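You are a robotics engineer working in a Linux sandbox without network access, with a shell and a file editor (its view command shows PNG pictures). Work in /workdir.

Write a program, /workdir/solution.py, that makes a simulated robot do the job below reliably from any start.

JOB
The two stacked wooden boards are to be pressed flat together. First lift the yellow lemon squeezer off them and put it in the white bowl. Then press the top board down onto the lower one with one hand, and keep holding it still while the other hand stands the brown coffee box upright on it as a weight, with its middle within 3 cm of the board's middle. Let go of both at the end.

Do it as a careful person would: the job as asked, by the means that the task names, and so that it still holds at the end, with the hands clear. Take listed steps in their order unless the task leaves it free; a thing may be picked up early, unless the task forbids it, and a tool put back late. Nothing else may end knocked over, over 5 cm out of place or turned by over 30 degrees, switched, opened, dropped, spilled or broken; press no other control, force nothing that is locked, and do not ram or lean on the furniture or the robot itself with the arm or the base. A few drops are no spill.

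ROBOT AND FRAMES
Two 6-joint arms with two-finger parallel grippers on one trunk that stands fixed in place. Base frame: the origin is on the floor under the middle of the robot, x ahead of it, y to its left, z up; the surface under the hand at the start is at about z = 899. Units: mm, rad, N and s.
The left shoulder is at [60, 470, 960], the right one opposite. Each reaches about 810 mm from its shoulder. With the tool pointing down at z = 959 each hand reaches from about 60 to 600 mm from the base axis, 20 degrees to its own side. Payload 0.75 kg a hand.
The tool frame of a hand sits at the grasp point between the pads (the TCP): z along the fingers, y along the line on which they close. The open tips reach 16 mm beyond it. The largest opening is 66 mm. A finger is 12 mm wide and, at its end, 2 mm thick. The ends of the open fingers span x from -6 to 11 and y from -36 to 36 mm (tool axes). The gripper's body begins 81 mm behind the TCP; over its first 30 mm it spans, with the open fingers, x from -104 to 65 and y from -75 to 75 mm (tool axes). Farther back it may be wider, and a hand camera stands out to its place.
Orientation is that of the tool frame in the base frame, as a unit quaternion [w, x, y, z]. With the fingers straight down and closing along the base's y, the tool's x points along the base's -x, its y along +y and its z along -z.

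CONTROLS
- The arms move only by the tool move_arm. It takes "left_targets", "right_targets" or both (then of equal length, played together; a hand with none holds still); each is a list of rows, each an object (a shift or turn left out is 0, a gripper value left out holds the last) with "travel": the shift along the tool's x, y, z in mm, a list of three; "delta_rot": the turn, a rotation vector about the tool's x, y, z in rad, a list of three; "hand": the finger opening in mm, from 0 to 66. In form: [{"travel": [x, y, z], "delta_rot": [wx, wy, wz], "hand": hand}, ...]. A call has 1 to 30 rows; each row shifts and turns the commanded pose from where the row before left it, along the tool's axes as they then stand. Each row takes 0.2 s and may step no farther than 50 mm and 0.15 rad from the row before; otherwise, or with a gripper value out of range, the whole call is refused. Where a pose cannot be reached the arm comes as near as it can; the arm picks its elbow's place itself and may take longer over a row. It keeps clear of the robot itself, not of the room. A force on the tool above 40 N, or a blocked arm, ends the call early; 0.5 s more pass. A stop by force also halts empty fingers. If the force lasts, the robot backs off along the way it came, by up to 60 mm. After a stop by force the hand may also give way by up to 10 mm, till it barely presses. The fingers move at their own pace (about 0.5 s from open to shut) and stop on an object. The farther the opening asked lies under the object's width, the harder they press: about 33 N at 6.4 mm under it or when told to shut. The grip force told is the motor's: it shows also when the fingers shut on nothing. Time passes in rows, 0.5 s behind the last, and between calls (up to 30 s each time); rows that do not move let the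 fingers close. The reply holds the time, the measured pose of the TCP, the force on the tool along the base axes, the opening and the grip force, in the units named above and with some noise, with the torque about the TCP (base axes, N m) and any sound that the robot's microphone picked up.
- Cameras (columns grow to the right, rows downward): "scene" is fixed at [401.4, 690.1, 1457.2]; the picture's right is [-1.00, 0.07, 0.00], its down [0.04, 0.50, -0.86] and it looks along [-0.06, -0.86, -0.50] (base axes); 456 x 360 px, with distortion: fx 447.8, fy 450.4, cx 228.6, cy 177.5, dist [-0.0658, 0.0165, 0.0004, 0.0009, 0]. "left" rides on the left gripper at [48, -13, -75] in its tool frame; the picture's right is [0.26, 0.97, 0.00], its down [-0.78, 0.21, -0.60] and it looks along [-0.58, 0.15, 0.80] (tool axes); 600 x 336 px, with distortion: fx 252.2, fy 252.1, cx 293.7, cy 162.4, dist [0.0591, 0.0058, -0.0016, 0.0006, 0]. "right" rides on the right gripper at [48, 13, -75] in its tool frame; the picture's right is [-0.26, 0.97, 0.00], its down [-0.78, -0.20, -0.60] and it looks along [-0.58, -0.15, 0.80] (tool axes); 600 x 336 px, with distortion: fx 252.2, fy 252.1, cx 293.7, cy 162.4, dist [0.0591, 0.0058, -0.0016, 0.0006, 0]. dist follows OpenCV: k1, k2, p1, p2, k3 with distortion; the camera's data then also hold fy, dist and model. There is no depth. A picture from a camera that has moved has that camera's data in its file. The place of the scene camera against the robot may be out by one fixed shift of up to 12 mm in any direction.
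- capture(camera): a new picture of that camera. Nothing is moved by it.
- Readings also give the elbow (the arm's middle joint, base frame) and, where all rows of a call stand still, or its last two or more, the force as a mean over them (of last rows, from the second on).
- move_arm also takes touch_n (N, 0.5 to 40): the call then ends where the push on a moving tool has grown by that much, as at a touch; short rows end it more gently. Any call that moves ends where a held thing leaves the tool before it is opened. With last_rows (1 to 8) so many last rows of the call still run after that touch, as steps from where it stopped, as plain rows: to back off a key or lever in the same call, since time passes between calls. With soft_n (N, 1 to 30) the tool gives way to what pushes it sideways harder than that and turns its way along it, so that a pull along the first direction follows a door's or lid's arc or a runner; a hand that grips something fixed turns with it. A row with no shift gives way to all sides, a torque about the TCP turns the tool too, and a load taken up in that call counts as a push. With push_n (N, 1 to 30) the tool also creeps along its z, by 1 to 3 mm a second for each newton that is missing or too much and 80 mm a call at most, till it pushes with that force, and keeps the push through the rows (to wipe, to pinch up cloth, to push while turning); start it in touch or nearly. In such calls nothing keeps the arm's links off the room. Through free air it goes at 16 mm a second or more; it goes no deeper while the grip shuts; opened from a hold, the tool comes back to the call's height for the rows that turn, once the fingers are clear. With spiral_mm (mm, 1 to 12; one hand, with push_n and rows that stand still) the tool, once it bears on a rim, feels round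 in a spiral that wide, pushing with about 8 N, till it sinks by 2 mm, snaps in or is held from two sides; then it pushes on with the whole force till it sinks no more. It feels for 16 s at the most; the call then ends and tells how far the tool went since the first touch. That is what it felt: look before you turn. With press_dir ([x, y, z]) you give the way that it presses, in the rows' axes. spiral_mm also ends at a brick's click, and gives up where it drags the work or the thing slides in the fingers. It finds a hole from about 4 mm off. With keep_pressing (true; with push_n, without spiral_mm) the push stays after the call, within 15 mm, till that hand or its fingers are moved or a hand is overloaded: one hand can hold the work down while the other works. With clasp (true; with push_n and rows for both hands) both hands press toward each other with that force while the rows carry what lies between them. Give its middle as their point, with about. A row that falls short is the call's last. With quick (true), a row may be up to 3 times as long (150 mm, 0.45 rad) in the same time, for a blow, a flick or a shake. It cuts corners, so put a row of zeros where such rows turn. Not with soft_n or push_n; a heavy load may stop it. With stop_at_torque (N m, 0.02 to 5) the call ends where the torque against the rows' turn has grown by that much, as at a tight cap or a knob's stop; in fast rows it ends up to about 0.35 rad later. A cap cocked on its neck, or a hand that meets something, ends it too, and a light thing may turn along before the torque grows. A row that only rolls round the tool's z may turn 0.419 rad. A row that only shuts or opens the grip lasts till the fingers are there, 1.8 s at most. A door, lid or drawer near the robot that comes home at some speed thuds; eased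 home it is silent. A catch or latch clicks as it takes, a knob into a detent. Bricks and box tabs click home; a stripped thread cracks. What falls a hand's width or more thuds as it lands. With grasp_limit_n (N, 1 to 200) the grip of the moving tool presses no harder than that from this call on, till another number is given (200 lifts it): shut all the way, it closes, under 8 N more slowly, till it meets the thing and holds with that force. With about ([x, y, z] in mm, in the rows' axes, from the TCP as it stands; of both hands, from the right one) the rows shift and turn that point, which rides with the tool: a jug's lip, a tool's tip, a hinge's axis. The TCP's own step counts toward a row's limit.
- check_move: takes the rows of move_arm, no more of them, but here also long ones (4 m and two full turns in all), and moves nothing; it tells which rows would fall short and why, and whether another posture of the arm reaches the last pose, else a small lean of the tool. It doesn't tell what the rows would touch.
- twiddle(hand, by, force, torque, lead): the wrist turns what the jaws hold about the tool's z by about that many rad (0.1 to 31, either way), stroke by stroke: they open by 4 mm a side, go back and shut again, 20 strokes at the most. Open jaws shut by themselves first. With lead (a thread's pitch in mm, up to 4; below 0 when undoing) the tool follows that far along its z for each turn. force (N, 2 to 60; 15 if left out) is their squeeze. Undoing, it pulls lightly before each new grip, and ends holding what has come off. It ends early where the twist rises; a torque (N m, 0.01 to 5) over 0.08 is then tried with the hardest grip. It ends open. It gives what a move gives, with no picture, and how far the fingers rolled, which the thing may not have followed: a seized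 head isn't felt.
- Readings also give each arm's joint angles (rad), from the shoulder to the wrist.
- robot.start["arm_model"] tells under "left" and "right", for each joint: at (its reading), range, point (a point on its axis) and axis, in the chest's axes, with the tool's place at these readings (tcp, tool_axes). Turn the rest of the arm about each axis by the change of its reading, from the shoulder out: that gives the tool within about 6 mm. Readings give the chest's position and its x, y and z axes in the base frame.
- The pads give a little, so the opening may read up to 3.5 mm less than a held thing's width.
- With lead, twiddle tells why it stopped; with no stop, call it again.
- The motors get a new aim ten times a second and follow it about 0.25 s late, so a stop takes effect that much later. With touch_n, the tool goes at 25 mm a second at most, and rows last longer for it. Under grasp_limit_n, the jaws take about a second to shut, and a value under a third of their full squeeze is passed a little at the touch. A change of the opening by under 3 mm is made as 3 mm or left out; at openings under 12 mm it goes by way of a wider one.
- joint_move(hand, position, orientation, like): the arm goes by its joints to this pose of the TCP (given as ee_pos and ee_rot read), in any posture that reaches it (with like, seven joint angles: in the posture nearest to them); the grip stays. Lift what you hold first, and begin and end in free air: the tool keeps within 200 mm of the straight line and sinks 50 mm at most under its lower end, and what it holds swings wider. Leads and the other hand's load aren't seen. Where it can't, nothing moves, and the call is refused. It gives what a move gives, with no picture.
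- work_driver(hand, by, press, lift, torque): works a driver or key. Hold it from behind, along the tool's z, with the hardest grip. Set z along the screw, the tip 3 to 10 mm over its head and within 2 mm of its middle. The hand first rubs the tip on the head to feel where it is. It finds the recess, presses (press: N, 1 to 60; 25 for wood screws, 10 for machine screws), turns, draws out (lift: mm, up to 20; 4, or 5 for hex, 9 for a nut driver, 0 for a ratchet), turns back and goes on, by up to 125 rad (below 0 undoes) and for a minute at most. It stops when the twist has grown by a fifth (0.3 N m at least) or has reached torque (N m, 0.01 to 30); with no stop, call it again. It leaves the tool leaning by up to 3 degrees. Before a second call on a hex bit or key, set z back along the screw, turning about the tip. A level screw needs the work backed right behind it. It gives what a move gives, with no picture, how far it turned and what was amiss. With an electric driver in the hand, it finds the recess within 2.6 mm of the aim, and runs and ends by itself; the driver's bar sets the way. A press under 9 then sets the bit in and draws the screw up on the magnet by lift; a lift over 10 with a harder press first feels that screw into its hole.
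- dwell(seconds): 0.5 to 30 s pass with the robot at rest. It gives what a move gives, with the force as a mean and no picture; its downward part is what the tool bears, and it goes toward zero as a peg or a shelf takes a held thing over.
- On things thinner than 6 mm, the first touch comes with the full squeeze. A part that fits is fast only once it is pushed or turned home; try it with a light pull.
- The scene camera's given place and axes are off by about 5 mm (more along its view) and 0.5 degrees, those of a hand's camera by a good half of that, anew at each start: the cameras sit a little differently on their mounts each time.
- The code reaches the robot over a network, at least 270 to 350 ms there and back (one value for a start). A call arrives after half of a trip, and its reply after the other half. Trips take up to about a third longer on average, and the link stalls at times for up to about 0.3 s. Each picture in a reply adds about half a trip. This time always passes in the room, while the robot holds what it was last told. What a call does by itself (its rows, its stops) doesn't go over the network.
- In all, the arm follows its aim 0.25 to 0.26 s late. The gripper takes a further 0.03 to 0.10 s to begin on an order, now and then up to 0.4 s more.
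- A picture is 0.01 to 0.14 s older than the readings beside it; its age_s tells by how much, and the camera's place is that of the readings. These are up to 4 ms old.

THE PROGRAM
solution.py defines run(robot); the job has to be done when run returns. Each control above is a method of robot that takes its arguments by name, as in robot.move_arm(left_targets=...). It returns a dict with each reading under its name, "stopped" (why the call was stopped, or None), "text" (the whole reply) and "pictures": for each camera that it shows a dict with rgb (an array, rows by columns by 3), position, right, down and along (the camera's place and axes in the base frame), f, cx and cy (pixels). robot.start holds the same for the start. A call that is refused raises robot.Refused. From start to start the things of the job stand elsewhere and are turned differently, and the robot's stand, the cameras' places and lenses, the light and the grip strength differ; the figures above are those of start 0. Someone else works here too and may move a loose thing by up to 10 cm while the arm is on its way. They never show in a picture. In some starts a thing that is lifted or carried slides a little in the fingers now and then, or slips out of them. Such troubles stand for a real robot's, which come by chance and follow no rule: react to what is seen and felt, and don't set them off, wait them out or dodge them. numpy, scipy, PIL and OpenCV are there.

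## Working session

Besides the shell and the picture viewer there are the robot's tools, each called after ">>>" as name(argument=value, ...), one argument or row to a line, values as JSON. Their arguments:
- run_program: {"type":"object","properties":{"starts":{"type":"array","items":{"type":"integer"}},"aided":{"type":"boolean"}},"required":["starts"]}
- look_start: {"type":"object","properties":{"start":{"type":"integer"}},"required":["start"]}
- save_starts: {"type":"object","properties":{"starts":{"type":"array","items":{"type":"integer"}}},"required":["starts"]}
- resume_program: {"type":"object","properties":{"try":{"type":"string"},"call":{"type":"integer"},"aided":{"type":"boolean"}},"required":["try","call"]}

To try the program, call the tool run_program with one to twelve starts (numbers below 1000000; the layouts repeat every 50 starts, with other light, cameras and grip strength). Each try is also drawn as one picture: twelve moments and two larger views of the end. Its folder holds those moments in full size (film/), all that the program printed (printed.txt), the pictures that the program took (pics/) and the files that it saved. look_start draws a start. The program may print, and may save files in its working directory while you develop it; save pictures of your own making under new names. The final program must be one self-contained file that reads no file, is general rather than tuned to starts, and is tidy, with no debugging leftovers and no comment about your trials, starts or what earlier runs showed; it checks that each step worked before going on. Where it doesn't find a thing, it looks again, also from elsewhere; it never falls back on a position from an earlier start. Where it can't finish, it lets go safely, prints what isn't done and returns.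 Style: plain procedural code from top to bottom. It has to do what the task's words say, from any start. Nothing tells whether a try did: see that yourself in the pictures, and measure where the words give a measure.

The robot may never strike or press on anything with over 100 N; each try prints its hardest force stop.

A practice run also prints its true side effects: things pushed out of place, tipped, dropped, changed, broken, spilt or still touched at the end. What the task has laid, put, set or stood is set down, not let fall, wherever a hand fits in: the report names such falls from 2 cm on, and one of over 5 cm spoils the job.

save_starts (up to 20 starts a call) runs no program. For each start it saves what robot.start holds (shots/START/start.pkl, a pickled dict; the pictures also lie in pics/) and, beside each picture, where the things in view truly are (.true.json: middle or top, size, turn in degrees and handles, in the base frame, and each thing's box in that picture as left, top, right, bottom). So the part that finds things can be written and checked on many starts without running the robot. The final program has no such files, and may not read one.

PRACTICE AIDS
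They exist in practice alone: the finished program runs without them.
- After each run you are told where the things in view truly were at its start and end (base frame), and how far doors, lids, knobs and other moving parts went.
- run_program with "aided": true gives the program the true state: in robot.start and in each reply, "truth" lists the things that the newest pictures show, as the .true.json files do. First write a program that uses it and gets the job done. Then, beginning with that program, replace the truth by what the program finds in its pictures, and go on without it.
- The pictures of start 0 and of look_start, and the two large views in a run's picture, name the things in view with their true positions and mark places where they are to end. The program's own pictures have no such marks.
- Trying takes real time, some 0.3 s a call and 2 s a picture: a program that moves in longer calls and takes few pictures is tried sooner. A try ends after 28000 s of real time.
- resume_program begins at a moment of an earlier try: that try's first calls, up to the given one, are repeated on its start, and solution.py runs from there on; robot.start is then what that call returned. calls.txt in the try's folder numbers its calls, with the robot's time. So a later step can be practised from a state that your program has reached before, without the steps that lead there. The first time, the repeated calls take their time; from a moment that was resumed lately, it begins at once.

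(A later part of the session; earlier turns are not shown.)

View /tmp/v.png

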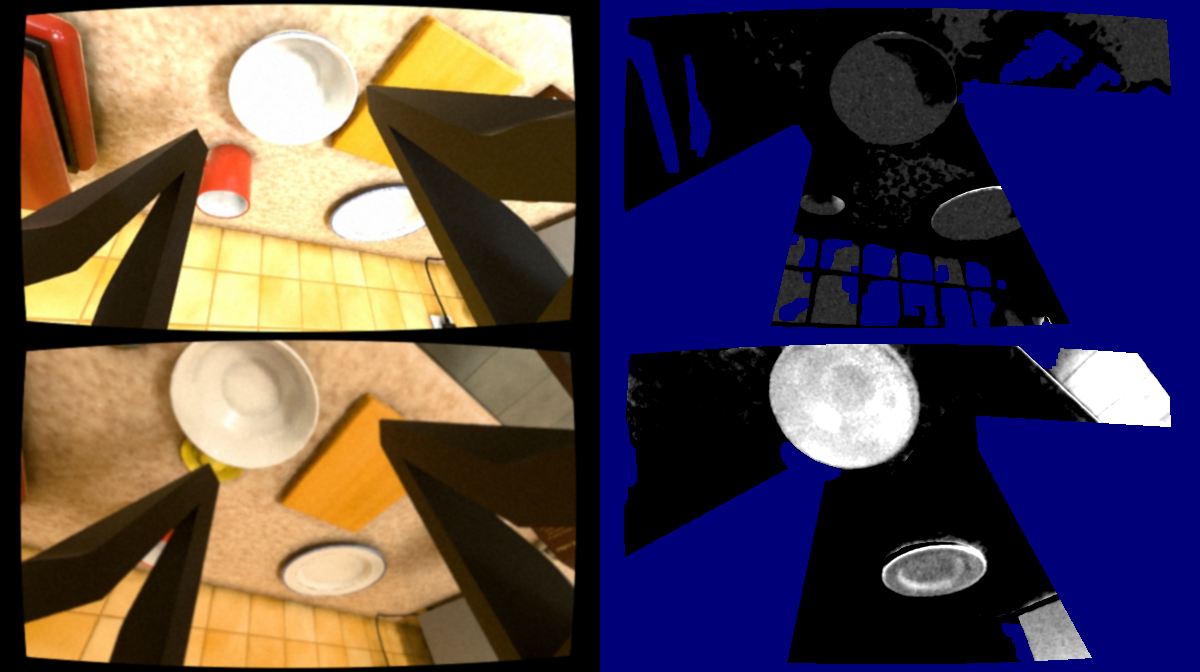

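```bash
cd /workdir && wc -l dev/main.py && sed -n 1,330p dev/main.py
```

```text
663 dev/main.py
"""Put the lemon squeezer in the bowl, hold the top board down and stand the coffee box on it.

The right hand moves the squeezer and presses the board, the left hand moves the box. Things are
found by their colour and by fitting their shape to the outline in a picture. As the arms are soft,
each place is measured against the hand that goes there, and again from close by.
Lengths are in mm, headings and tilts in degrees.
"""
import itertools

import cv2
import numpy as np
from scipy.ndimage import map_coordinates
from scipy.optimize import least_squares, minimize
from scipy.spatial.transform import Rotation

UP = np.array([0.0, 0.0, 1.0])
LEVEL = np.array([1.0, 1.0, 0.0])
COUNTER_Z = 900
BOARDS_HEIGHT = 24
BOWL_HEIGHT = 59
SQUEEZER_GRIP_HEIGHT = 26
BOX_GRIP_HEIGHT = 105
PRESS_FORCE = 15
# A soft arm that presses straight down creeps outward, so the press leans back against that.
PRESS_WAY = np.array([-0.14, -0.14, -0.98])
SHOULDERS = {'left': np.array([60.0, 470, 960]), 'right': np.array([60.0, -470, 960])}
EASY_REACH = 572

# Outline of one finger as its hand's camera sees it, in tool axes, for an opening of 0.
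FINGER = np.array([[14.4, 17.1, -14], [9.3, 0.2, 16.6], [-1.2, 0.1, 16.6], [-15.7, 4.1, -24]])

# Places in a hand's picture (column, row) that the fingers, or a thing in them, leave free.
AHEAD = (294, 100)
ASIDE = (85, 90)


# Shapes

def ring(radius, height):
    angles = np.linspace(0, 2 * np.pi, 24, endpoint=False)
    return np.c_[radius * np.cos(angles), radius * np.sin(angles), np.full(24, height)]


def block(length, width, bottom, top):
    return np.array(list(itertools.product((-length / 2, length / 2), (-width / 2, width / 2), (bottom, top))))


# For each thing: the points that span its coloured part, the heights on which it may stand,
# the turns from which a search starts, and what may stand in front of it.
ON_EITHER = (COUNTER_Z, COUNTER_Z + BOARDS_HEIGHT)
ANY_TURN = (0, 0.8, 1.6, 2.4)
THINGS = {
    'squeezer': {'shape': np.vstack([ring(42, 16), ring(3, 36)]), 'feet': ON_EITHER, 'yaws': [0], 'behind': []},
    'bowl': {'shape': ring(69, BOWL_HEIGHT), 'feet': [COUNTER_Z], 'yaws': [0], 'behind': ['squeezer', 'box']},
    'board': {'shape': block(200, 160, 8, BOARDS_HEIGHT), 'feet': [COUNTER_Z], 'yaws': ANY_TURN, 'behind': ['squeezer', 'bowl', 'box']},
    'box': {'shape': block(85, 50, 0, 140), 'feet': ON_EITHER, 'yaws': ANY_TURN, 'behind': []},
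}


def apart(a, b):
    return np.hypot(a[0] - b[0], a[1] - b[1])


def in_work_area(spots):
    return (spots[..., 0] > 220) & (spots[..., 0] < 720) & (np.abs(spots[..., 1]) < 480)


# Pictures

def straighten(picture):
    """The picture without its distortion, its lens matrix, its blank border and its axes."""
    lens = np.array([[picture['f'], 0, picture['cx']], [0, picture['fy'], picture['cy']], [0, 0, 1]])
    dist = np.array(picture['dist'], float)
    rgb = cv2.GaussianBlur(cv2.undistort(picture['rgb'], lens, dist).astype(np.float32), (0, 0), 0.8)
    blank = cv2.undistort(np.full(rgb.shape[:2], 255, np.uint8), lens, dist) < 255
    return rgb, lens, blank, np.array([picture['right'], picture['down'], picture['along']], float)


def pixels(matrix, points):
    projected = points @ matrix.T
    return projected[..., :2] / np.maximum(projected[..., 2:], 1.0)


def sample(image, uv):
    return map_coordinates(image, [uv[..., 1], uv[..., 0]], order=1, mode='nearest')


def on_plane(view, uv, height):
    rays = np.concatenate([uv, np.ones_like(uv[..., :1])], -1) @ np.linalg.inv(view['matrix']).T
    return view['eye'] + rays * (height - view['eye'][2]) / np.minimum(rays[..., 2:], -1e-5)


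def finger_outlines(opening):
    finger = FINGER + [0, opening / 2, 0]
    return np.array([finger, finger[::-1] * [1, -1, 1]])


def measure_mount(rig, hand, picture):
    """Find where a hand's camera truly sits on the tool, from the outline of the dark fingers."""
    rgb, lens, _, camera_axes = straighten(picture)
    tcp, axes = tool_pose(rig, hand)
    turn, told = camera_axes @ axes, axes.T @ (picture['position'] - tcp)
    shade = np.sqrt(rgb.max(2))
    outlines = finger_outlines(opening_of(rig, hand))
    along = np.linspace(0.1, 0.9, 8)[:, None, None, None]
    points = (outlines[:, :-1] * (1 - along) + outlines[:, 1:] * along).reshape(-1, 3)
    sides = np.tile(np.diff(pixels(lens @ turn, outlines - told), axis=1).reshape(-1, 2), (len(along), 1))
    outward = np.c_[-sides[:, 1], sides[:, 0]] / np.linalg.norm(sides, axis=1, keepdims=True)
    place = told
    for step, gap in ((1.5, 3.0), (0.3, 1.5)):
        places = place + step * np.array(list(itertools.product(range(-8, 9), repeat=3)))
        uv = pixels(lens @ turn, points - places[:, None])
        contrast = sample(shade, uv + gap * outward) - sample(shade, uv - gap * outward)
        place = places[contrast.sum(1).argmax()]
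    return {'turn': turn, 'matrix': lens @ turn, 'told': told, 'place': place}


def colour_matches(red, yellow, light):
    """How well each pixel suits each thing, from 0 to 1; colours are log ratios against the counter's."""
    hue = red - np.interp(yellow, [-0.3, 0, 0.4, 0.8, 2.4], [-0.3, 0, 0.13, 0.18, 0.25])
    rules = {
        'squeezer': [(-0.11 - hue) / 0.2, (yellow + 0.7 * light - 0.2) / 0.5, (light + 1.2) / 0.4],
        'bowl': [(-0.1 - red - 0.2 * light) / 0.12, (0.2 - yellow) / 0.2, (light + 0.8) / 0.4],
        'board': [(0.13 - np.abs(hue)) / 0.2, (yellow + light - 0.3) / 0.5, (light + 1.1) / 0.4],
        'box': [(hue - 0.05) / 0.14, (0.7 - red) / 0.2, (1.8 - yellow) / 0.6, (-0.45 - light) / 0.5, (light + 1.9) / 0.4],
    }
    matches = {name: np.clip(0.5 + np.min(margins, 0), 0, 1).astype(np.float32) for name, margins in rules.items()}
    matches['box'] = cv2.morphologyEx(matches['box'], cv2.MORPH_CLOSE, np.ones((7, 7)))
    return matches


def make_view(rig, camera, picture):
    rgb, lens, hidden, camera_axes = straighten(picture)
    eye = pivot = np.array(picture['position'], float)
    mount = rig['mounts'].get(camera)
    if mount:
        axes = camera_axes.T @ mount['turn']
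        pivot = eye - axes @ mount['told']
        eye = pivot + axes @ mount['place']
        cover = hidden.astype(np.uint8)
        for uv in pixels(mount['matrix'], finger_outlines(opening_of(rig, camera)) - mount['place']):
            uv[[0, 3]] += 8 * (uv[[0, 3]] - uv[[1, 2]])
            cv2.fillPoly(cover, [uv.round().astype(np.int32)], 1)
        hidden = cv2.dilate(cover, np.ones((7, 7))) > 0
    view = {'matrix': lens @ camera_axes, 'eye': eye, 'pivot': pivot, 'hidden': hidden, 'lean': 0.04 if mount else 0.01}
    r, g, b = np.log(rgb + 4).transpose(2, 0, 1)
    red, yellow, light = r - g, g - b, np.maximum(r, g)
    light -= np.percentile(light[~hidden], 75)
    if camera not in rig['tints']:
        spots = on_plane(view, np.indices(hidden.shape)[::-1].transpose(1, 2, 0), COUNTER_Z)
        counter = in_work_area(spots) & ~hidden & (light > -0.7) & (yellow < 0.9)
        rig['tints'][camera] = np.median(red[counter]), np.median(yellow[counter])
    view['matches'] = colour_matches(red - rig['tints'][camera][0], yellow - rig['tints'][camera][1], light)
    view['dark'] = light < -0.85
    return view


def look(rig, camera):
    return make_view(rig, camera, rig['robot'].capture(camera=camera)['pictures'][camera])


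# Finding things. A pose is x, y, z of the foot, the yaw, and two angles by which the camera leans unknowingly.

def drawn(view, points, pose):
    placed = points @ Rotation.from_rotvec(pose[3] * UP).as_matrix().T + pose[:3]
    leaned = (placed - view['pivot']) @ Rotation.from_rotvec([pose[4], pose[5], 0]).as_matrix().T
    return pixels(view['matrix'], leaned + view['pivot'] - view['eye'])


def silhouette(view, name, pose, shrink=1):
    hull = cv2.convexHull((drawn(view, THINGS[name]['shape'], pose) / shrink).round().astype(np.int32))
    return cv2.fillConvexPoly(np.zeros(view['hidden'][::shrink, ::shrink].shape, np.uint8), hull, 1) > 0


def covered(view, name):
    """The pixels that tell nothing about a thing, as something else may stand before it there."""
    fronts = [view['matches'][other] > 0.5 for other in THINGS[name]['behind']] + [view['dark'] & (name != 'box')]
    front = np.any(fronts, 0) & (view['matches'][name] < 0.5)
    return view['hidden'] | (cv2.morphologyEx(front.astype(np.uint8), cv2.MORPH_OPEN, np.ones((7, 7))) > 0)


def fit_area(view, name, unknown, start, span):
    """Shift and turn a thing's shape till it covers its colour best."""
    votes = np.where(unknown, -0.1, 2 * view['matches'][name] - 1)[::3, ::3]
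    steps = np.diag(np.r_[span, 0, 0])[:4]

    def cost(change):
        return 2 * change @ change - votes[silhouette(view, name, start + change @ steps, 3)].sum()

    options = {'initial_simplex': np.eye(5)[:, :4] - 0.2, 'xatol': 0.05, 'fatol': 2}
    return start + minimize(cost, np.zeros(4), method='Nelder-Mead', options=options).x @ steps


def outline(view, name, pose):
    """Points along the outline of a thing's shape, and the outward direction in the picture at each."""
    shape = THINGS[name]['shape']
    uv = drawn(view, shape, pose)
    loop = cv2.convexHull(uv.astype(np.float32), returnPoints=False)[:, 0]
    loop = np.r_[loop, loop[0]]
    sides = np.diff(uv[loop], axis=0)
    way = np.r_[0, np.cumsum(np.linalg.norm(sides, axis=1))]
    marks = np.arange(0, way[-1], max(3, way[-1] / 600))
    points = np.array([np.interp(marks, way, shape[loop, axis]) for axis in range(3)]).T
    sides = sides[np.searchsorted(way, marks, side='right') - 1]
    return points, np.c_[sides[:, 1], -sides[:, 0]] / np.linalg.norm(sides, axis=1, keepdims=True)


def fit_outline(view, name, unknown, pose, expected, spread):
    """Draw a thing's outline onto the edges of its colour; None where the picture doesn't bear it out."""
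    match = view['matches'][name]
    unsure = cv2.dilate(unknown.astype(np.float32), np.ones((3, 3)))
    unsure[:3] = unsure[-3:] = unsure[:, :3] = unsure[:, -3:] = 1
    for reach in (14, 8, 4, 3):
        points, outward = outline(view, name, pose)
        uv = drawn(view, points, pose)
        offsets = np.arange(-reach, reach + 0.1, 0.25)
        across = outward[:, None]
        lines = uv[:, None] + offsets[:, None] * across
        drop = sum(sample(match, lines - gap * across) - sample(match, lines + gap * across) for gap in (0.7, 2)) / 2
        drop *= sample(unsure, lines) == 0
        best = np.arange(len(uv)), (drop * (1 - 0.3 * (offsets / reach) ** 2)).argmax(1)
        seen = sample(unsure, uv) == 0
        used = seen & (drop[best] > 0.2)
        if used.sum() < 10:
            return None
        points, outward, edge = points[used], outward[used], lines[best][used]

        def misses(trial):
            return ((drawn(view, points, trial) - edge) * outward).sum(1)

        def residuals(trial):
            miss = misses(trial) * 3 / reach
            return np.r_[np.sign(miss) * np.sqrt(np.log1p(miss ** 2)) * reach / 9, (trial - expected) / spread]

        pose = least_squares(residuals, pose, x_scale=[5, 5, 5, 0.05, 0.03, 0.03], max_nfev=12).x
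    inside = silhouette(view, name, pose) & ~unknown
    filled = (match[inside] > 0.5).sum() / max(inside.sum(), 1)
    edged = (np.abs(misses(pose)) < 2).sum() / seen.sum()
    strain = np.linalg.norm((pose - expected) / spread)
    if filled < 0.7 or edged < 0.6 or strain > 4.5:
        return None
    return {'pose': pose, 'at': pose[:3], 'seen': seen.mean(), 'view': view,
            'score': filled * edged * np.sqrt(seen.mean()) - 0.01 * strain ** 2}


def best_of(fits):
    return max(filter(None, fits), key=lambda fit: fit['score'], default=None)


def find(view, name):
    """Search the whole work area in a view for a thing."""
    thing, unknown = THINGS[name], covered(view, name)
    spread = [300, 300, 6 + np.ptp(thing['feet']) / 3, 3, view['lean'], view['lean']]
    patches = ((view['matches'][name] > 0.5) & ~unknown).astype(np.uint8)
    _, _, stats, middles = cv2.connectedComponentsWithStats(cv2.morphologyEx(patches, cv2.MORPH_OPEN, np.ones((3, 3))))
    fits = []
    for area, middle in zip(stats[1:, cv2.CC_STAT_AREA], middles[1:]):
        for height, yaw in itertools.product(thing['feet'], thing['yaws']):
            spot = on_plane(view, middle, height + thing['shape'][:, 2].mean())
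            start = np.array([spot[0], spot[1], height, yaw, 0, 0])
            if area > 40 and in_work_area(spot) and area > 0.15 * silhouette(view, name, start).sum():
                pose = fit_area(view, name, unknown, start, [30, 30, 0, 0.5])
                expected = np.r_[pose[:2], np.mean(thing['feet']), pose[3:]]
                fits.append(fit_outline(view, name, unknown, pose, expected, spread))
    return best_of(fit for fit in fits if fit and fit['seen'] > 0.45 and fit['score'] > 0.58)


def fit_near(view, name, expected, spread):
    unknown = covered(view, name)
    starts = expected, fit_area(view, name, unknown, expected, spread[:4])
    return best_of(fit_outline(view, name, unknown, start, expected, spread) for start in starts)


def follow(view, name, pose, shift, rise=6):
    """Find a thing again, even if it is mostly hidden, about as far from a known pose as is given."""
    return fit_near(view, name, np.r_[pose[:4], 0, 0], [shift, shift, rise, 0.07, view['lean'], view['lean']])


def crossing(*fits):
    """One place from the fits of several cameras, each of which tells its distance better than its direction."""
    sights = [(fit['at'] - fit['view']['eye']) * LEVEL for fit in fits]
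    weights = [np.outer(sight, sight) / (sight @ sight) + 0.1 * np.eye(3) for sight in sights]
    return np.linalg.solve(sum(weights), sum(weight @ fit['at'] for weight, fit in zip(weights, fits)))


# Moving

def tool_pose(rig, hand):
    w, x, y, z = rig['now'][hand + '_ee_rot']
    return np.array(rig['now'][hand + '_ee_pos'], float), Rotation.from_quat([x, y, z, w]).as_matrix()


def yaw_of(rig, hand):
    along = tool_pose(rig, hand)[1][:, 2]
    return np.arctan2(along[1], along[0])


def opening_of(rig, hand):
    return rig['now'][hand + '_gripper_width']


def holds(rig, hand):
    return rig['gripping'][hand] and opening_of(rig, hand) > 1.5


def pointing(heading, tilt, roll=0):
    """Tool axes with the fingers tilted from straight down toward a heading."""
    return Rotation.from_euler('ZYZ', [heading, 180 - tilt, roll], degrees=True).as_matrix()


def bearing(hand, place):
    return np.degrees(np.arctan2(place[1] - SHOULDERS[hand][1], place[0] - SHOULDERS[hand][0]))


def stretch(hand, tcp, axes):
    """How far the wrist would lie beyond its easy reach from the shoulder; 0 within it."""
    return max(0, np.linalg.norm(tcp - 200 * axes[:, 2] - SHOULDERS[hand]) - EASY_REACH)


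def easiest(hand, tcp, choices):
    """The first (heading, tilt[, roll]) with which the hand reaches a place with ease, else the nearest to it."""
    return min(choices, key=lambda angles: stretch(hand, tcp, pointing(*angles)))


def send(rig, hand, rows, **options):
    rig['now'] = rig['robot'].move_arm(**{hand + '_targets': rows}, **options)
    stopped = rig['now']['stopped']
    if stopped and 'left the tool' in stopped:
        rig['gripping'][hand] = False
    if stopped or hand == 'right':
```

```bash
cd /workdir && sed -n 330,700p dev/main.py
```

```text
    if stopped or hand == 'right':
        rig['pressing'] = False


def move(rig, hand, tcp, axes, step=25):
    """Go straight toward a pose by as much as the measured pose lacks."""
    start, start_axes = tool_pose(rig, hand)
    turn = Rotation.from_matrix(start_axes.T @ axes).as_rotvec()
    count = int(np.clip(np.ceil(max(np.linalg.norm(tcp - start) / step, np.linalg.norm(turn) / 0.12)), 1, 30))
    rows = []
    for row in range(count):
        row_axes = start_axes @ Rotation.from_rotvec(turn * row / count).as_matrix()
        rows.append({'travel': (row_axes.T @ (tcp - start) / count).tolist(), 'delta_rot': (turn / count).tolist()})
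    send(rig, hand, rows)


def settle(rig, hand, tcp, axes, within, height_within=None, step=15):
    """Move on against the joints' friction till the hand is at a pose, or rests on something above it."""
    held = holds(rig, hand)
    for _ in range(9):
        move(rig, hand, tcp, axes, step)
        reached = tool_pose(rig, hand)[0]
        above = reached[2] - tcp[2]
        if apart(reached, tcp) < within and abs(above) < (height_within or within):
            return
        if (above > 0 and rig['now'][hand + '_wrist_force'][2] > 14) or (held and not holds(rig, hand)):
            return


def open_to(rig, hand, opening):
    rig['gripping'][hand] = False
    send(rig, hand, [{'hand': opening}], grasp_limit_n=200)


def grip(rig, hand, force):
    rig['gripping'][hand] = True
    send(rig, hand, [{'hand': 0}], grasp_limit_n=force)


def push(rig, hand, way, force, rows, **options):
    send(rig, hand, [{}] * rows, push_n=force, press_dir=(tool_pose(rig, hand)[1].T @ way).tolist(), **options)


def set_down(rig, hand):
    """Lower a held thing gently till it sinks no more; whether it is still in the fingers then."""
    for _ in range(8):
        height = tool_pose(rig, hand)[0][2]
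        if holds(rig, hand):
            push(rig, hand, -UP, 3, 14)
        if height - tool_pose(rig, hand)[0][2] < 4:
            break
    return holds(rig, hand)


def rise(rig, hand, height):
    tcp, axes = tool_pose(rig, hand)
    if tcp[2] < height:
        settle(rig, hand, np.r_[tcp[:2], height], axes, 15, step=10)


def back_off(rig, hand, distance):
    tcp, axes = tool_pose(rig, hand)
    settle(rig, hand, tcp - distance * axes[:, 2], axes, 15, step=12)


# Looking for things and closing in on them

def aim_camera(rig, hand, target, distance, spot):
    """Place the hand so that its camera has the target at a spot of the picture."""
    mount = rig['mounts'][hand]
    sight = np.linalg.solve(mount['matrix'], [*spot, 1])
    offset = mount['place'] + distance * sight / np.linalg.norm(sight)
    heading = bearing(hand, target) if hand == 'right' else bearing(hand, target) / 2 - 45
    poses = []
    for axes in (pointing(heading, tilt) for tilt in range(10, 46, 3)):
        tcp = target - axes @ offset
        poses.append((np.r_[tcp[:2], max(tcp[2], COUNTER_Z + 190)], axes))
    settle(rig, hand, *min(poses, key=lambda pose: stretch(hand, *pose)), 30, step=25)


def seek(rig, hand, name, spot=AHEAD):
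    """Get a good view of a thing: where it was last seen, where the scene camera sees it, or round about."""
    height = np.mean(THINGS[name]['feet']) + THINGS[name]['shape'][:, 2].mean()
    own_side = ([300, -60], [650, 420]) if hand == 'left' else ([300, -400], [650, 200])
    for detour in (0, 0), (0, 130), (0, -130), (120, 0), (-120, 0), (0, 260), (0, -260):
        target = rig['places'][name][:2] + detour
        for _ in range(2):
            target = np.clip(target, *own_side)
            aim_camera(rig, hand, np.r_[target, height], 370 if name == 'board' else 290, spot)
            fit = find(look(rig, hand), name)
            if fit and fit['seen'] > 0.6 and apart(fit['at'], target) < 80:
                rig['places'][name] = fit['at']
                return fit
            fit = fit or find(look(rig, 'scene'), name)
            if not fit:
                break
            target = fit['at'][:2]
    return None


def close_in(rig, hand, name, fit, height, axes, far, near, play):
    """Bring the open fingers round a thing, measuring it anew from two stand-offs; None if it has moved."""
    for stand_off, within, height_within, shift in ((far, 8, 15, 15), (near, 3, 6, 5)):
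        for _ in range(3):
            aimed = fit['at']
            settle(rig, hand, aimed + height * UP + stand_off, axes, within, height_within)
            fit = follow(look(rig, hand), name, fit['pose'], shift, rise=0.7 * shift)
            if not fit:
                return None
            rig['places'][name] = fit['at']
            if apart(fit['at'], aimed) < shift + 3:
                break
    settle(rig, hand, fit['at'] + height * UP, axes, play, step=8)
    return fit


# The steps of the job

def take_squeezer(rig, squeezer):
    """Grip the squeezer by its cone; gives the tilt of the hand, or None."""
    place = squeezer['at'] + SQUEEZER_GRIP_HEIGHT * UP
    heading, tilt = easiest('right', place, [(bearing('right', place), tilt) for tilt in range(20, 56, 2)])
    axes = pointing(heading, tilt)
    open_to(rig, 'right', 54)
    far, near = axes @ [22, 0, -62], 18 * UP - axes @ [-6, 0, 8] * LEVEL
    if close_in(rig, 'right', 'squeezer', squeezer, SQUEEZER_GRIP_HEIGHT, axes, far, near, 2):
        grip(rig, 'right', 15)
        if 28 < opening_of(rig, 'right') < 44:
            return tilt
        open_to(rig, 'right', 54)
    rise(rig, 'right', COUNTER_Z + 140)
    return None


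def lower_into_bowl(rig, bowl, tilt):
    """Carry the held squeezer over the bowl and lower it; whether it then rests there, still held."""
    hold = SQUEEZER_GRIP_HEIGHT
    rise(rig, 'right', COUNTER_Z + BOWL_HEIGHT + hold + 35)
    for _ in range(3):
        if not bowl or not holds(rig, 'right'):
            break
        over = bowl['at'] + (BOWL_HEIGHT + hold + 28) * UP
        axes = pointing(*easiest('right', over, [(bearing('right', over), t) for t in range(max(tilt - 12, 20), 56, 2)]))
        settle(rig, 'right', over, axes, 5, 8)
        if not holds(rig, 'right'):
            break
        below = follow(look(rig, 'right'), 'bowl', bowl['pose'], 12)
        if below and apart(below['at'], over) < 20:
            settle(rig, 'right', below['at'] + (hold + 22) * UP, axes, 4, step=10)
            return set_down(rig, 'right')
        bowl = below or seek(rig, 'right', 'bowl', ASIDE)
    return False


def has_squeezer(bowl):
    view = bowl['view']
    yellow = (view['matches']['squeezer'] > 0.5) & silhouette(view, 'bowl', bowl['pose'])
    return yellow.sum() > 0.5 * silhouette(view, 'squeezer', bowl['pose'] + [0, 0, 7, 0, 0, 0]).sum()


def put_squeezer_in_bowl(rig):
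    """A squeezer that has slipped from the fingers is taken up again and set down, wherever it fell."""
    laid = False
    for attempts_left in range(6, -1, -1):
        bowl = seek(rig, 'right', 'bowl')
        if not bowl:
            return False
        if laid and has_squeezer(bowl):
            return True
        squeezer = attempts_left and seek(rig, 'right', 'squeezer')
        if not squeezer:
            return has_squeezer(bowl)
        tilt = take_squeezer(rig, squeezer)
        if tilt:
            laid = lower_into_bowl(rig, bowl, tilt)
            if holds(rig, 'right') and not laid:
                return False
            rig['places']['squeezer'] = tool_pose(rig, 'right')[0]
            open_to(rig, 'right', 54)
            rise(rig, 'right', COUNTER_Z + 140)
        open_to(rig, 'right', 66)


def bear_on_board(rig):
    push(rig, 'right', PRESS_WAY, PRESS_FORCE, 18, keep_pressing=True)
    rig['pressing'] = not rig['now']['stopped'] and rig['now']['right_wrist_force'][2] > 0.6 * PRESS_FORCE


def ease_off_board(rig):
    tcp, axes = tool_pose(rig, 'right')
    if tcp[2] < COUNTER_Z + 70:
        move(rig, 'right', tcp - 65 * PRESS_WAY, axes, step=10)
    rise(rig, 'right', COUNTER_Z + 110)


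def pressing_spot(board):
    """A spot near the near right corner of the board, which leaves its middle free."""
    corners = Rotation.from_rotvec(board['pose'][3] * UP).apply(block(152, 110, BOARDS_HEIGHT, BOARDS_HEIGHT)) + board['at']
    return min(corners, key=lambda corner: corner[0] + corner[1])


def press_board(rig):
    """Press the shut fingers on the top board, and keep them there."""
    for _ in range(3):
        ease_off_board(rig)
        board = seek(rig, 'right', 'board')
        if not board:
            return False
        spot = pressing_spot(board)
        axes = pointing(*easiest('right', spot, [(heading, 40, -90) for heading in range(8, 45, 4)]))
        from_tips = 3 * UP - 16 * axes[:, 2]
        settle(rig, 'right', spot + from_tips + [-30, 0, 90], axes, 15, step=25)
        board = follow(look(rig, 'right'), 'board', board['pose'], 12)
        if not board or apart(pressing_spot(board), spot) > 30:
            continue
        touch = pressing_spot(board) + from_tips
        open_to(rig, 'right', 0)
        settle(rig, 'right', touch + 15 * UP, axes, 4, 6)
        bear_on_board(rig)
        if rig['pressing'] and abs(tool_pose(rig, 'right')[0][2] - touch[2]) < 14:
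            rig['pressed'] = board
            return True
    return False


def take_box(rig, box):
    """Grip the box across its thickness, high up; gives the heading and tilt of the hand, or None."""
    square = (np.degrees(box['pose'][3]) + 150) % 180 - 150
    inward = np.sign(bearing('left', box['at']) - square)
    choices = [(square + inward * skew, tilt) for skew, tilt in ((0, 45), (4, 45), (4, 52), (8, 52), (8, 60), (12, 60))]
    angles = easiest('left', box['at'] + BOX_GRIP_HEIGHT * UP, choices)
    axes = pointing(*angles)
    far, near = axes @ [32, 0, -115], axes @ [0, 0, -60]
    if close_in(rig, 'left', 'box', box, BOX_GRIP_HEIGHT, axes, far, near, 4):
        grip(rig, 'left', 20)
        if 44 < opening_of(rig, 'left') < 54:
            return angles
        open_to(rig, 'left', 66)
    back_off(rig, 'left', 110)
    return None


def box_hang(rig, hang):
    """How far the foot of the held box lies under the TCP, as it may have slid in the fingers."""
    tcp = tool_pose(rig, 'left')[0]
    fit = follow(look(rig, 'left'), 'box', np.r_[tcp - hang * UP, yaw_of(rig, 'left')], 4, rise=15)
    return max(hang, tcp[2] - fit['at'][2]) if fit else hang


def lower_onto_board(rig, board, heading, tilt):
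    """Carry the held box over the middle of the pressed board and stand it there."""
    middle, hang = np.r_[crossing(board, rig['pressed'])[:2], board['at'][2] + BOARDS_HEIGHT], BOX_GRIP_HEIGHT
    last_heading, _ = easiest('left', middle + (hang + 30) * UP, [(turned, tilt) for turned in range(-90, -50, 2)])
    start = tool_pose(rig, 'left')[0]
    for share in (0, 0.35, 0.7, 1):
        axes = pointing(heading + share * (last_heading - heading), tilt)
        place = (start + share * (middle - start))[:2]
        settle(rig, 'left', np.r_[place, middle[2] + hang + 30], axes, 4 if share == 1 else 12, 12, step=12)
        if not holds(rig, 'left'):
            return False
        hang, before = box_hang(rig, hang), hang
        if hang > before + 8 and share < 1:
            rise(rig, 'left', middle[2] + hang + 35)
    if not rig['pressing']:
        bear_on_board(rig)
    settle(rig, 'left', middle + (hang + 10) * UP, axes, 4, 6, step=8)
    return set_down(rig, 'left') and rig['pressing']


def box_on_middle(rig, board):
    """Whether a new look shows the box, just let go, standing upright near the middle of the board."""
    yaw = yaw_of(rig, 'left')
    aim_camera(rig, 'left', board['at'] + BOARDS_HEIGHT * UP, 370, AHEAD)
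    board = follow(look(rig, 'left'), 'board', board['pose'], 10)
    if not board:
        return False
    expected = np.r_[board['at'] + BOARDS_HEIGHT * UP, yaw, board['pose'][4:]]
    box = fit_near(board['view'], 'box', expected, [25, 25, 3, 0.2, 0.008, 0.008])
    return bool(box) and apart(box['at'], board['at']) < 23


def stand_box_on_board(rig):
    board = seek(rig, 'left', 'board')
    if not board or (apart(board['at'], rig['pressed']['at']) > 50 and not press_board(rig)):
        return False
    for _ in range(6):
        box = seek(rig, 'left', 'box')
        if not box:
            return False
        angles = take_box(rig, box)
        if angles:
            stood = lower_onto_board(rig, board, *angles)
            rig['places']['box'] = tool_pose(rig, 'left')[0]
            open_to(rig, 'left', 66)
            back_off(rig, 'left', 110)
            if stood and box_on_middle(rig, board):
                return True
    return False


def let_go(rig):
    """Set down whatever is still held, and take both hands clear."""
    for hand in ('left', 'right'):
        if set_down(rig, hand):
            open_to(rig, hand, 66 if hand == 'left' else 54)
    ease_off_board(rig)
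    for hand in ('left', 'right'):
        if tool_pose(rig, hand)[0][2] < COUNTER_Z + 180:
            back_off(rig, hand, 110)


def run(robot):
    rig = {'robot': robot, 'now': robot.start, 'mounts': {}, 'tints': {}, 'places': {},
           'gripping': {'left': False, 'right': False}, 'pressing': False, 'pressed': None}
    pictures = robot.start['pictures']
    for hand in ('left', 'right'):
        rig['mounts'][hand] = measure_mount(rig, hand, pictures[hand])
    views = [make_view(rig, camera, picture) for camera, picture in pictures.items()]
    for name in ('board', 'squeezer', 'bowl', 'box'):
        fit = best_of(find(view, name) for view in views)
        rig['places'][name] = fit['at'] if fit else rig['places'].get('board', np.array([450.0, 0, COUNTER_Z]))

    steps = [(put_squeezer_in_bowl, 'put the lemon squeezer in the bowl'),
             (press_board, 'press the top board down'),
             (stand_box_on_board, 'stand the coffee box on the middle of the board')]
    try:
        settle(rig, 'left', SHOULDERS['left'] + [190, -140, 190], pointing(-50, 5), 30, step=25)
        while steps and steps[0][0](rig):
            steps.pop(0)
    except robot.Refused as refusal:
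        print('A move was refused:', refusal)
    let_go(rig)
    for _, words in steps:
        print('Not done:', words)
```

```bash
cd /workdir && cat dev/tail.py && cat dev/off.py && cat dev/data.py && cat dev/viewfit.py && cat dev/fake_sq.py && cat dev/digest.py && ls dev runs shots
```

```text
# ---- development logging ----
import pickle as _pk, sys as _sys
_LOG=[];_TXT=[];_TR={}
_NM={'lemon squeezer':'squeezer','cereal bowl':'bowl','wooden board':'board','ground coffee box':'box'}
def _where():
    f=_sys._getframe(2);n=[]
    while f:
        if f.f_code.co_name in('put_squeezer_in_bowl','take_squeezer','lower_into_bowl','press_board','take_box','lower_onto_board','stand_box_on_board','let_go','seek','close_in','rise','back_off','box_hang','box_on_middle','right_box','free_squeezer','ease_off_board','set_down'): n.append(f.f_code.co_name+':%d'%f.f_lineno)
        f=f.f_back
    return '<'.join(n[:2])
def _truth(r):
    for t in r.get('truth') or []:
        if t['name'] in _NM and not(t['name']=='wooden board' and t['centre'][2]<912): _TR[_NM[t['name']]]=t
class _Robot:
    def __init__(s,r): s.r=r;s.start=r.start;s.Refused=r.Refused;_LOG.append(('start',r.start));_truth(r.start)
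    def capture(s,camera):
        r=s.r.capture(camera=camera);_LOG.append(('cap '+_where(),r));_truth(r)
        _TXT.append('%d cap %s %s '%(len(_LOG)-1,camera,_where())+' '.join('%s%s t%d'%(_NM[t['name']],[round(c) for c in t['centre']],t['tilt']) for t in r.get('truth') or [] if t['name'] in('lemon squeezer','ground coffee box')));return r
    def __getattr__(s,name):
        def call(**k):
            r=getattr(s.r,name)(**k);_LOG.append((_where(),r));h='left' if 'left_targets' in k else 'right'
            _TXT.append('%d   mv %s t%.0f %s %s F%s w%.1f %s %s %s'%(len(_LOG)-1,h[0],r['t'],_where(),[round(c) for c in r[h+'_ee_pos']],[round(c) for c in r[h+'_wrist_force']],r[h+'_gripper_width'],'push' if 'push_n' in k else '',('STOP '+r['stopped'][:90]) if r['stopped'] else '',r.get('sound') or ''));return r
        return call
def _wrap(f):
    def g(view,name,*a,**k):
        fit=f(view,name,*a,**k);t=_TR.get(name);s='None'
        if fit:
            s='at %s yaw %.0f lean %s seen %.2f score %.2f'%(np.round(fit['at']).astype(int),np.degrees(fit['pose'][3]),np.degrees(fit['pose'][4:]).round(1),fit['seen'],fit['score'])
            if a: s+=' shift %s'%np.round(fit['at']-a[0][:3],1)
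            if t: s+=' err %s'%np.round(fit['at']-[*t['centre'][:2],t['foot_top_z'][0]-12*(name=='board')]).astype(int)
        _TXT.append('%d     %s %s %s'%(len(_LOG)-1,f.__name__,name,s));_FITS.append((len(_LOG)-1,f.__name__,name,a,k,fit and fit['pose']));return fit
    return g
_fn=fit_near
def fit_near(view,name,*a):
    fit=_fn(view,name,*a)
    if _sys._getframe(1).f_code.co_name=='box_on_middle':
        b=_sys._getframe(1).f_locals['board'];_TXT.append('     CHECK measured %s true %s'%(fit and np.round(fit['at']-b['at'])[:2],np.array(_TR['box']['centre'][:2])-_TR['board']['centre'][:2] if _TR else ''))
    return fit
_FITS=[];find=_wrap(find);follow=_wrap(follow);_run=run
def run(robot):
    try: _run(_Robot(robot))
    finally:
        _pk.dump(_LOG,open('log.pkl','wb'));_pk.dump(_FITS,open('fits.pkl','wb'));open('trace.txt','w').write('\n'.join(_TXT)+'\n')
import sys,time;sys.path.insert(0,'/workdir/dev')
from data import *
import main as M,cv2
from views import tr
from multiprocessing import Pool
cv2.setNumThreads(1)
np.set_printoptions(precision=1,suppress=True,linewidth=200)
def mkrig(S):
    rig={'now':S,'mounts':{},'tints':{}}
    for h in('left','right'): rig['mounts'][h]=M.measure_mount(rig,h,S['pictures'][h])
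    return rig,[M.make_view(rig,c,p) for c,p in S['pictures'].items()]
def one(a):
    s,S,T=a;rig,views=mkrig(S);T=tr([t for f in glob.glob(f'/workdir/shots/{s}/pics/*.true.json') for t in json.load(open(f))['things']]);o=str(s)
    for n in('board','squeezer','bowl','box'):
        F=[M.find(v,n) for v in views];f=M.best_of(F)
        o+='  %s %s %s'%(n,''.join(c[0] if g else '-' for c,g in zip(S['pictures'],F)),f and '%.0f %.2f'%(M.apart(f['at'],T[n]['centre']),f['score']))
        for g in F:
            if g and M.apart(g['at'],T[n]['centre'])>40: o+=' (WRONG %.2f)'%g['score']
    return o
if __name__=='__main__':
    from kin import tool
    print(np.abs(tool(30,20,-90)-M.pointing(30,20,-90)).max())
    with Pool(2) as P: print('\n'.join(P.map(one,list(starts()))))
import pickle,glob,numpy as np
from scipy.spatial.transform import Rotation as Rot
def pose(r,h):
    q=r[h+'_ee_rot']; return np.array(r[h+'_ee_pos'],float), Rot.from_quat([q[1],q[2],q[3],q[0]]).as_matrix()
import json
def starts():
    for s in sorted(int(p.split('/')[-2]) for p in glob.glob('/workdir/shots/*/start.pkl')):
        st=pickle.load(open(f'/workdir/shots/{s}/start.pkl','rb'))
        tr=json.load(open(glob.glob(f'/workdir/shots/{s}/pics/*scene*.true.json')[0]))['things']
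        yield s,st,tr
def shots(pattern='/workdir/runs/005_*'):
    for d in sorted(glob.glob(pattern)):
        L=pickle.load(open(d+'/log.pkl','rb'));last=None;tr={}
        for tag,r in L:
            if 'left_ee_pos' in r: last=r
            for t in r.get('truth',[]) or []:
                if t['name']=='wooden board' and t['centre'][2]<912: continue
                tr[t['name']]=t
            for c,p in (r.get('pictures') or {}).items():
                yield dict(run=d.split('/')[-1],tag=tag.replace('cap ',''),cam=c,pic=p,r=last,truth=dict(tr))
# python3 dev/viewfit.py out.png name run:idx ...   -> picture with fits + match map
import sys,pickle,numpy as np,cv2
sys.path.insert(0,'dev')
import main as M
from grid import grid
def load(run,idx):
    L=pickle.load(open(run+'/log.pkl','rb'))
    rig={'now':L[0][1],'mounts':{},'tints':{}}
    P=L[0][1]['pictures']
    for h in('left','right'): rig['mounts'][h]=M.measure_mount(rig,h,P[h])
    for c,p in P.items(): M.make_view(rig,c,p)
    w,r=L[idx];(c,p),=r['pictures'].items()
    rig['now']=[x for ww,x in L[:idx] if not ww.startswith('cap')][-1]
    return rig,c,p,r,M.make_view(rig,c,p)
if __name__=='__main__':
    ims=[];name=sys.argv[2]
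    for a in sys.argv[3:]:
        run,idx=a.split(':');run='runs/'+run;idx=int(idx)
        rig,c,p,r,view=load(run,idx)
        im=np.ascontiguousarray(M.straighten(p)[0][...,::-1].clip(0,255).astype(np.uint8))
        for i,fn,nm,aa,k,pose in pickle.load(open(run+'/fits.pkl','rb')):
            if i==idx and pose is not None:
                cv2.polylines(im,[cv2.convexHull(M.drawn(view,M.THINGS[nm]['shape'],pose).round().astype(np.int32))],True,(0,255,0),1)
        m=(np.dstack([view['matches'][name]]*3)*255).astype(np.uint8);m[M.covered(view,name)]=(120,0,0)
        ims+=[im,m]
    grid(ims,sys.argv[1],2)

# staged drop of the squeezer at a given distance from the bowl's middle (keyed by the bowl's true x)
_DROP={397:5,476:45,408:75,442:95,457:115,419:135,451:60,463:85}
_settle=settle;_done=[]
def settle(rig,hand,tcp,axes,*a,**k):
    if _sys._getframe(1).f_code.co_name=='lower_into_bowl' and not _done:
        _done.append(1);d=_DROP[int(round([t for t in _LOG[0][1]['truth'] if 'bowl' in t['name']][0]['centre'][0]))]
        p=tool_pose(rig,hand)[0];v=(p-tcp)*LEVEL;v*=d/np.linalg.norm(v)
        _settle(rig,hand,tcp+v,axes,*a,**k)
        send(rig,hand,[{'hand':66}],grasp_limit_n=200);rig['gripping'][hand]=False;_TXT.append('STOP staged drop at %d'%d)
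        return
    _settle(rig,hand,tcp,axes,*a,**k)
import sys,glob,re,itertools,numpy as np
for run in sorted(sum([glob.glob(a) for a in sys.argv[1:]],[])):
    T=open(run+'/trace.txt').read().splitlines();out=[]
    T=[l for l in T if not l.startswith('0 ')]
    for l in T:
        if 'STOP' in l: out.append(re.sub(r'<\S+','',l)[:130])
        elif 'None' in l: out.append(l.strip()[:60])
        elif 'shift' in l:
            v=np.array(re.search(r'shift \[(.*?)\]',l).group(1).split(),float)
            if np.hypot(*v[:2])>16 or v[2]<-9 and 'box' in l: out.append(re.sub(r' +',' ',l)[:130])
        elif 'CHECK' in l: out.append(l.strip())
    mv=[l.split() for l in T if ' mv ' in l]
    for k,g in itertools.groupby(mv,key=lambda f:(f[4],)):
        g=list(g)
        if len(g)>4 and int(g[-1][0])-int(g[0][0])==len(g)-1: out.append('%s long settle %s x%d'%(g[0][0],k[0],len(g)))
    print(run,'|',open(run+'/printed.txt').read().strip());print('\n'.join('    '+o for o in out))
dev:
aided1.py
aided2.py
clear.py
col.py
data.py
digest.py
eval.pkl
evalv.py
exp_press.py
exp_slip.py
fake_sq.py
fing.pkl
fing.py
grid.py
kin.py
label.pkl
label.py
lag.py
lib0.py
main.py
main_v1.py
mk.sh
mounts.pkl
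off.py
ov.py
ov2.py
refit.py
refit2.py
regress.py
rep.py
s1.png
s2.png
s3.png
s4.png
s5.png
scat.py
sheet.py
show.py
t.png
tail.py
viewfit.py
views.py
vis.py

runs:
002_start1
003_start1
004_start1
005_start0
005_start10
005_start13
005_start2
005_start3
005_start7
005_start8
005_start9
007_start10
007_start7
008_start0
008_start1
008_start2
008_start3
008_start4
008_start5
008_start8
008_start9
009_start0
009_start3
009_start7
010_start11
010_start12
010_start13
010_start14
010_start15
010_start16
010_start17
010_start18
010_start19
010_start6
011_start50
011_start52
011_start55
011_start57
011_start58
011_start59
011_start63
011_start68
012_start52
013_start100
013_start101
013_start102
013_start104
013_start106
013_start107
013_start110
013_start111

shots:
0
1
10
11
12
13
14
15
16
17
18
19
2
3
4
5
50
51
52
53
54
55
56
57
58
59
6
60
61
62
63
64
65
66
67
68
69
7
8
9
```

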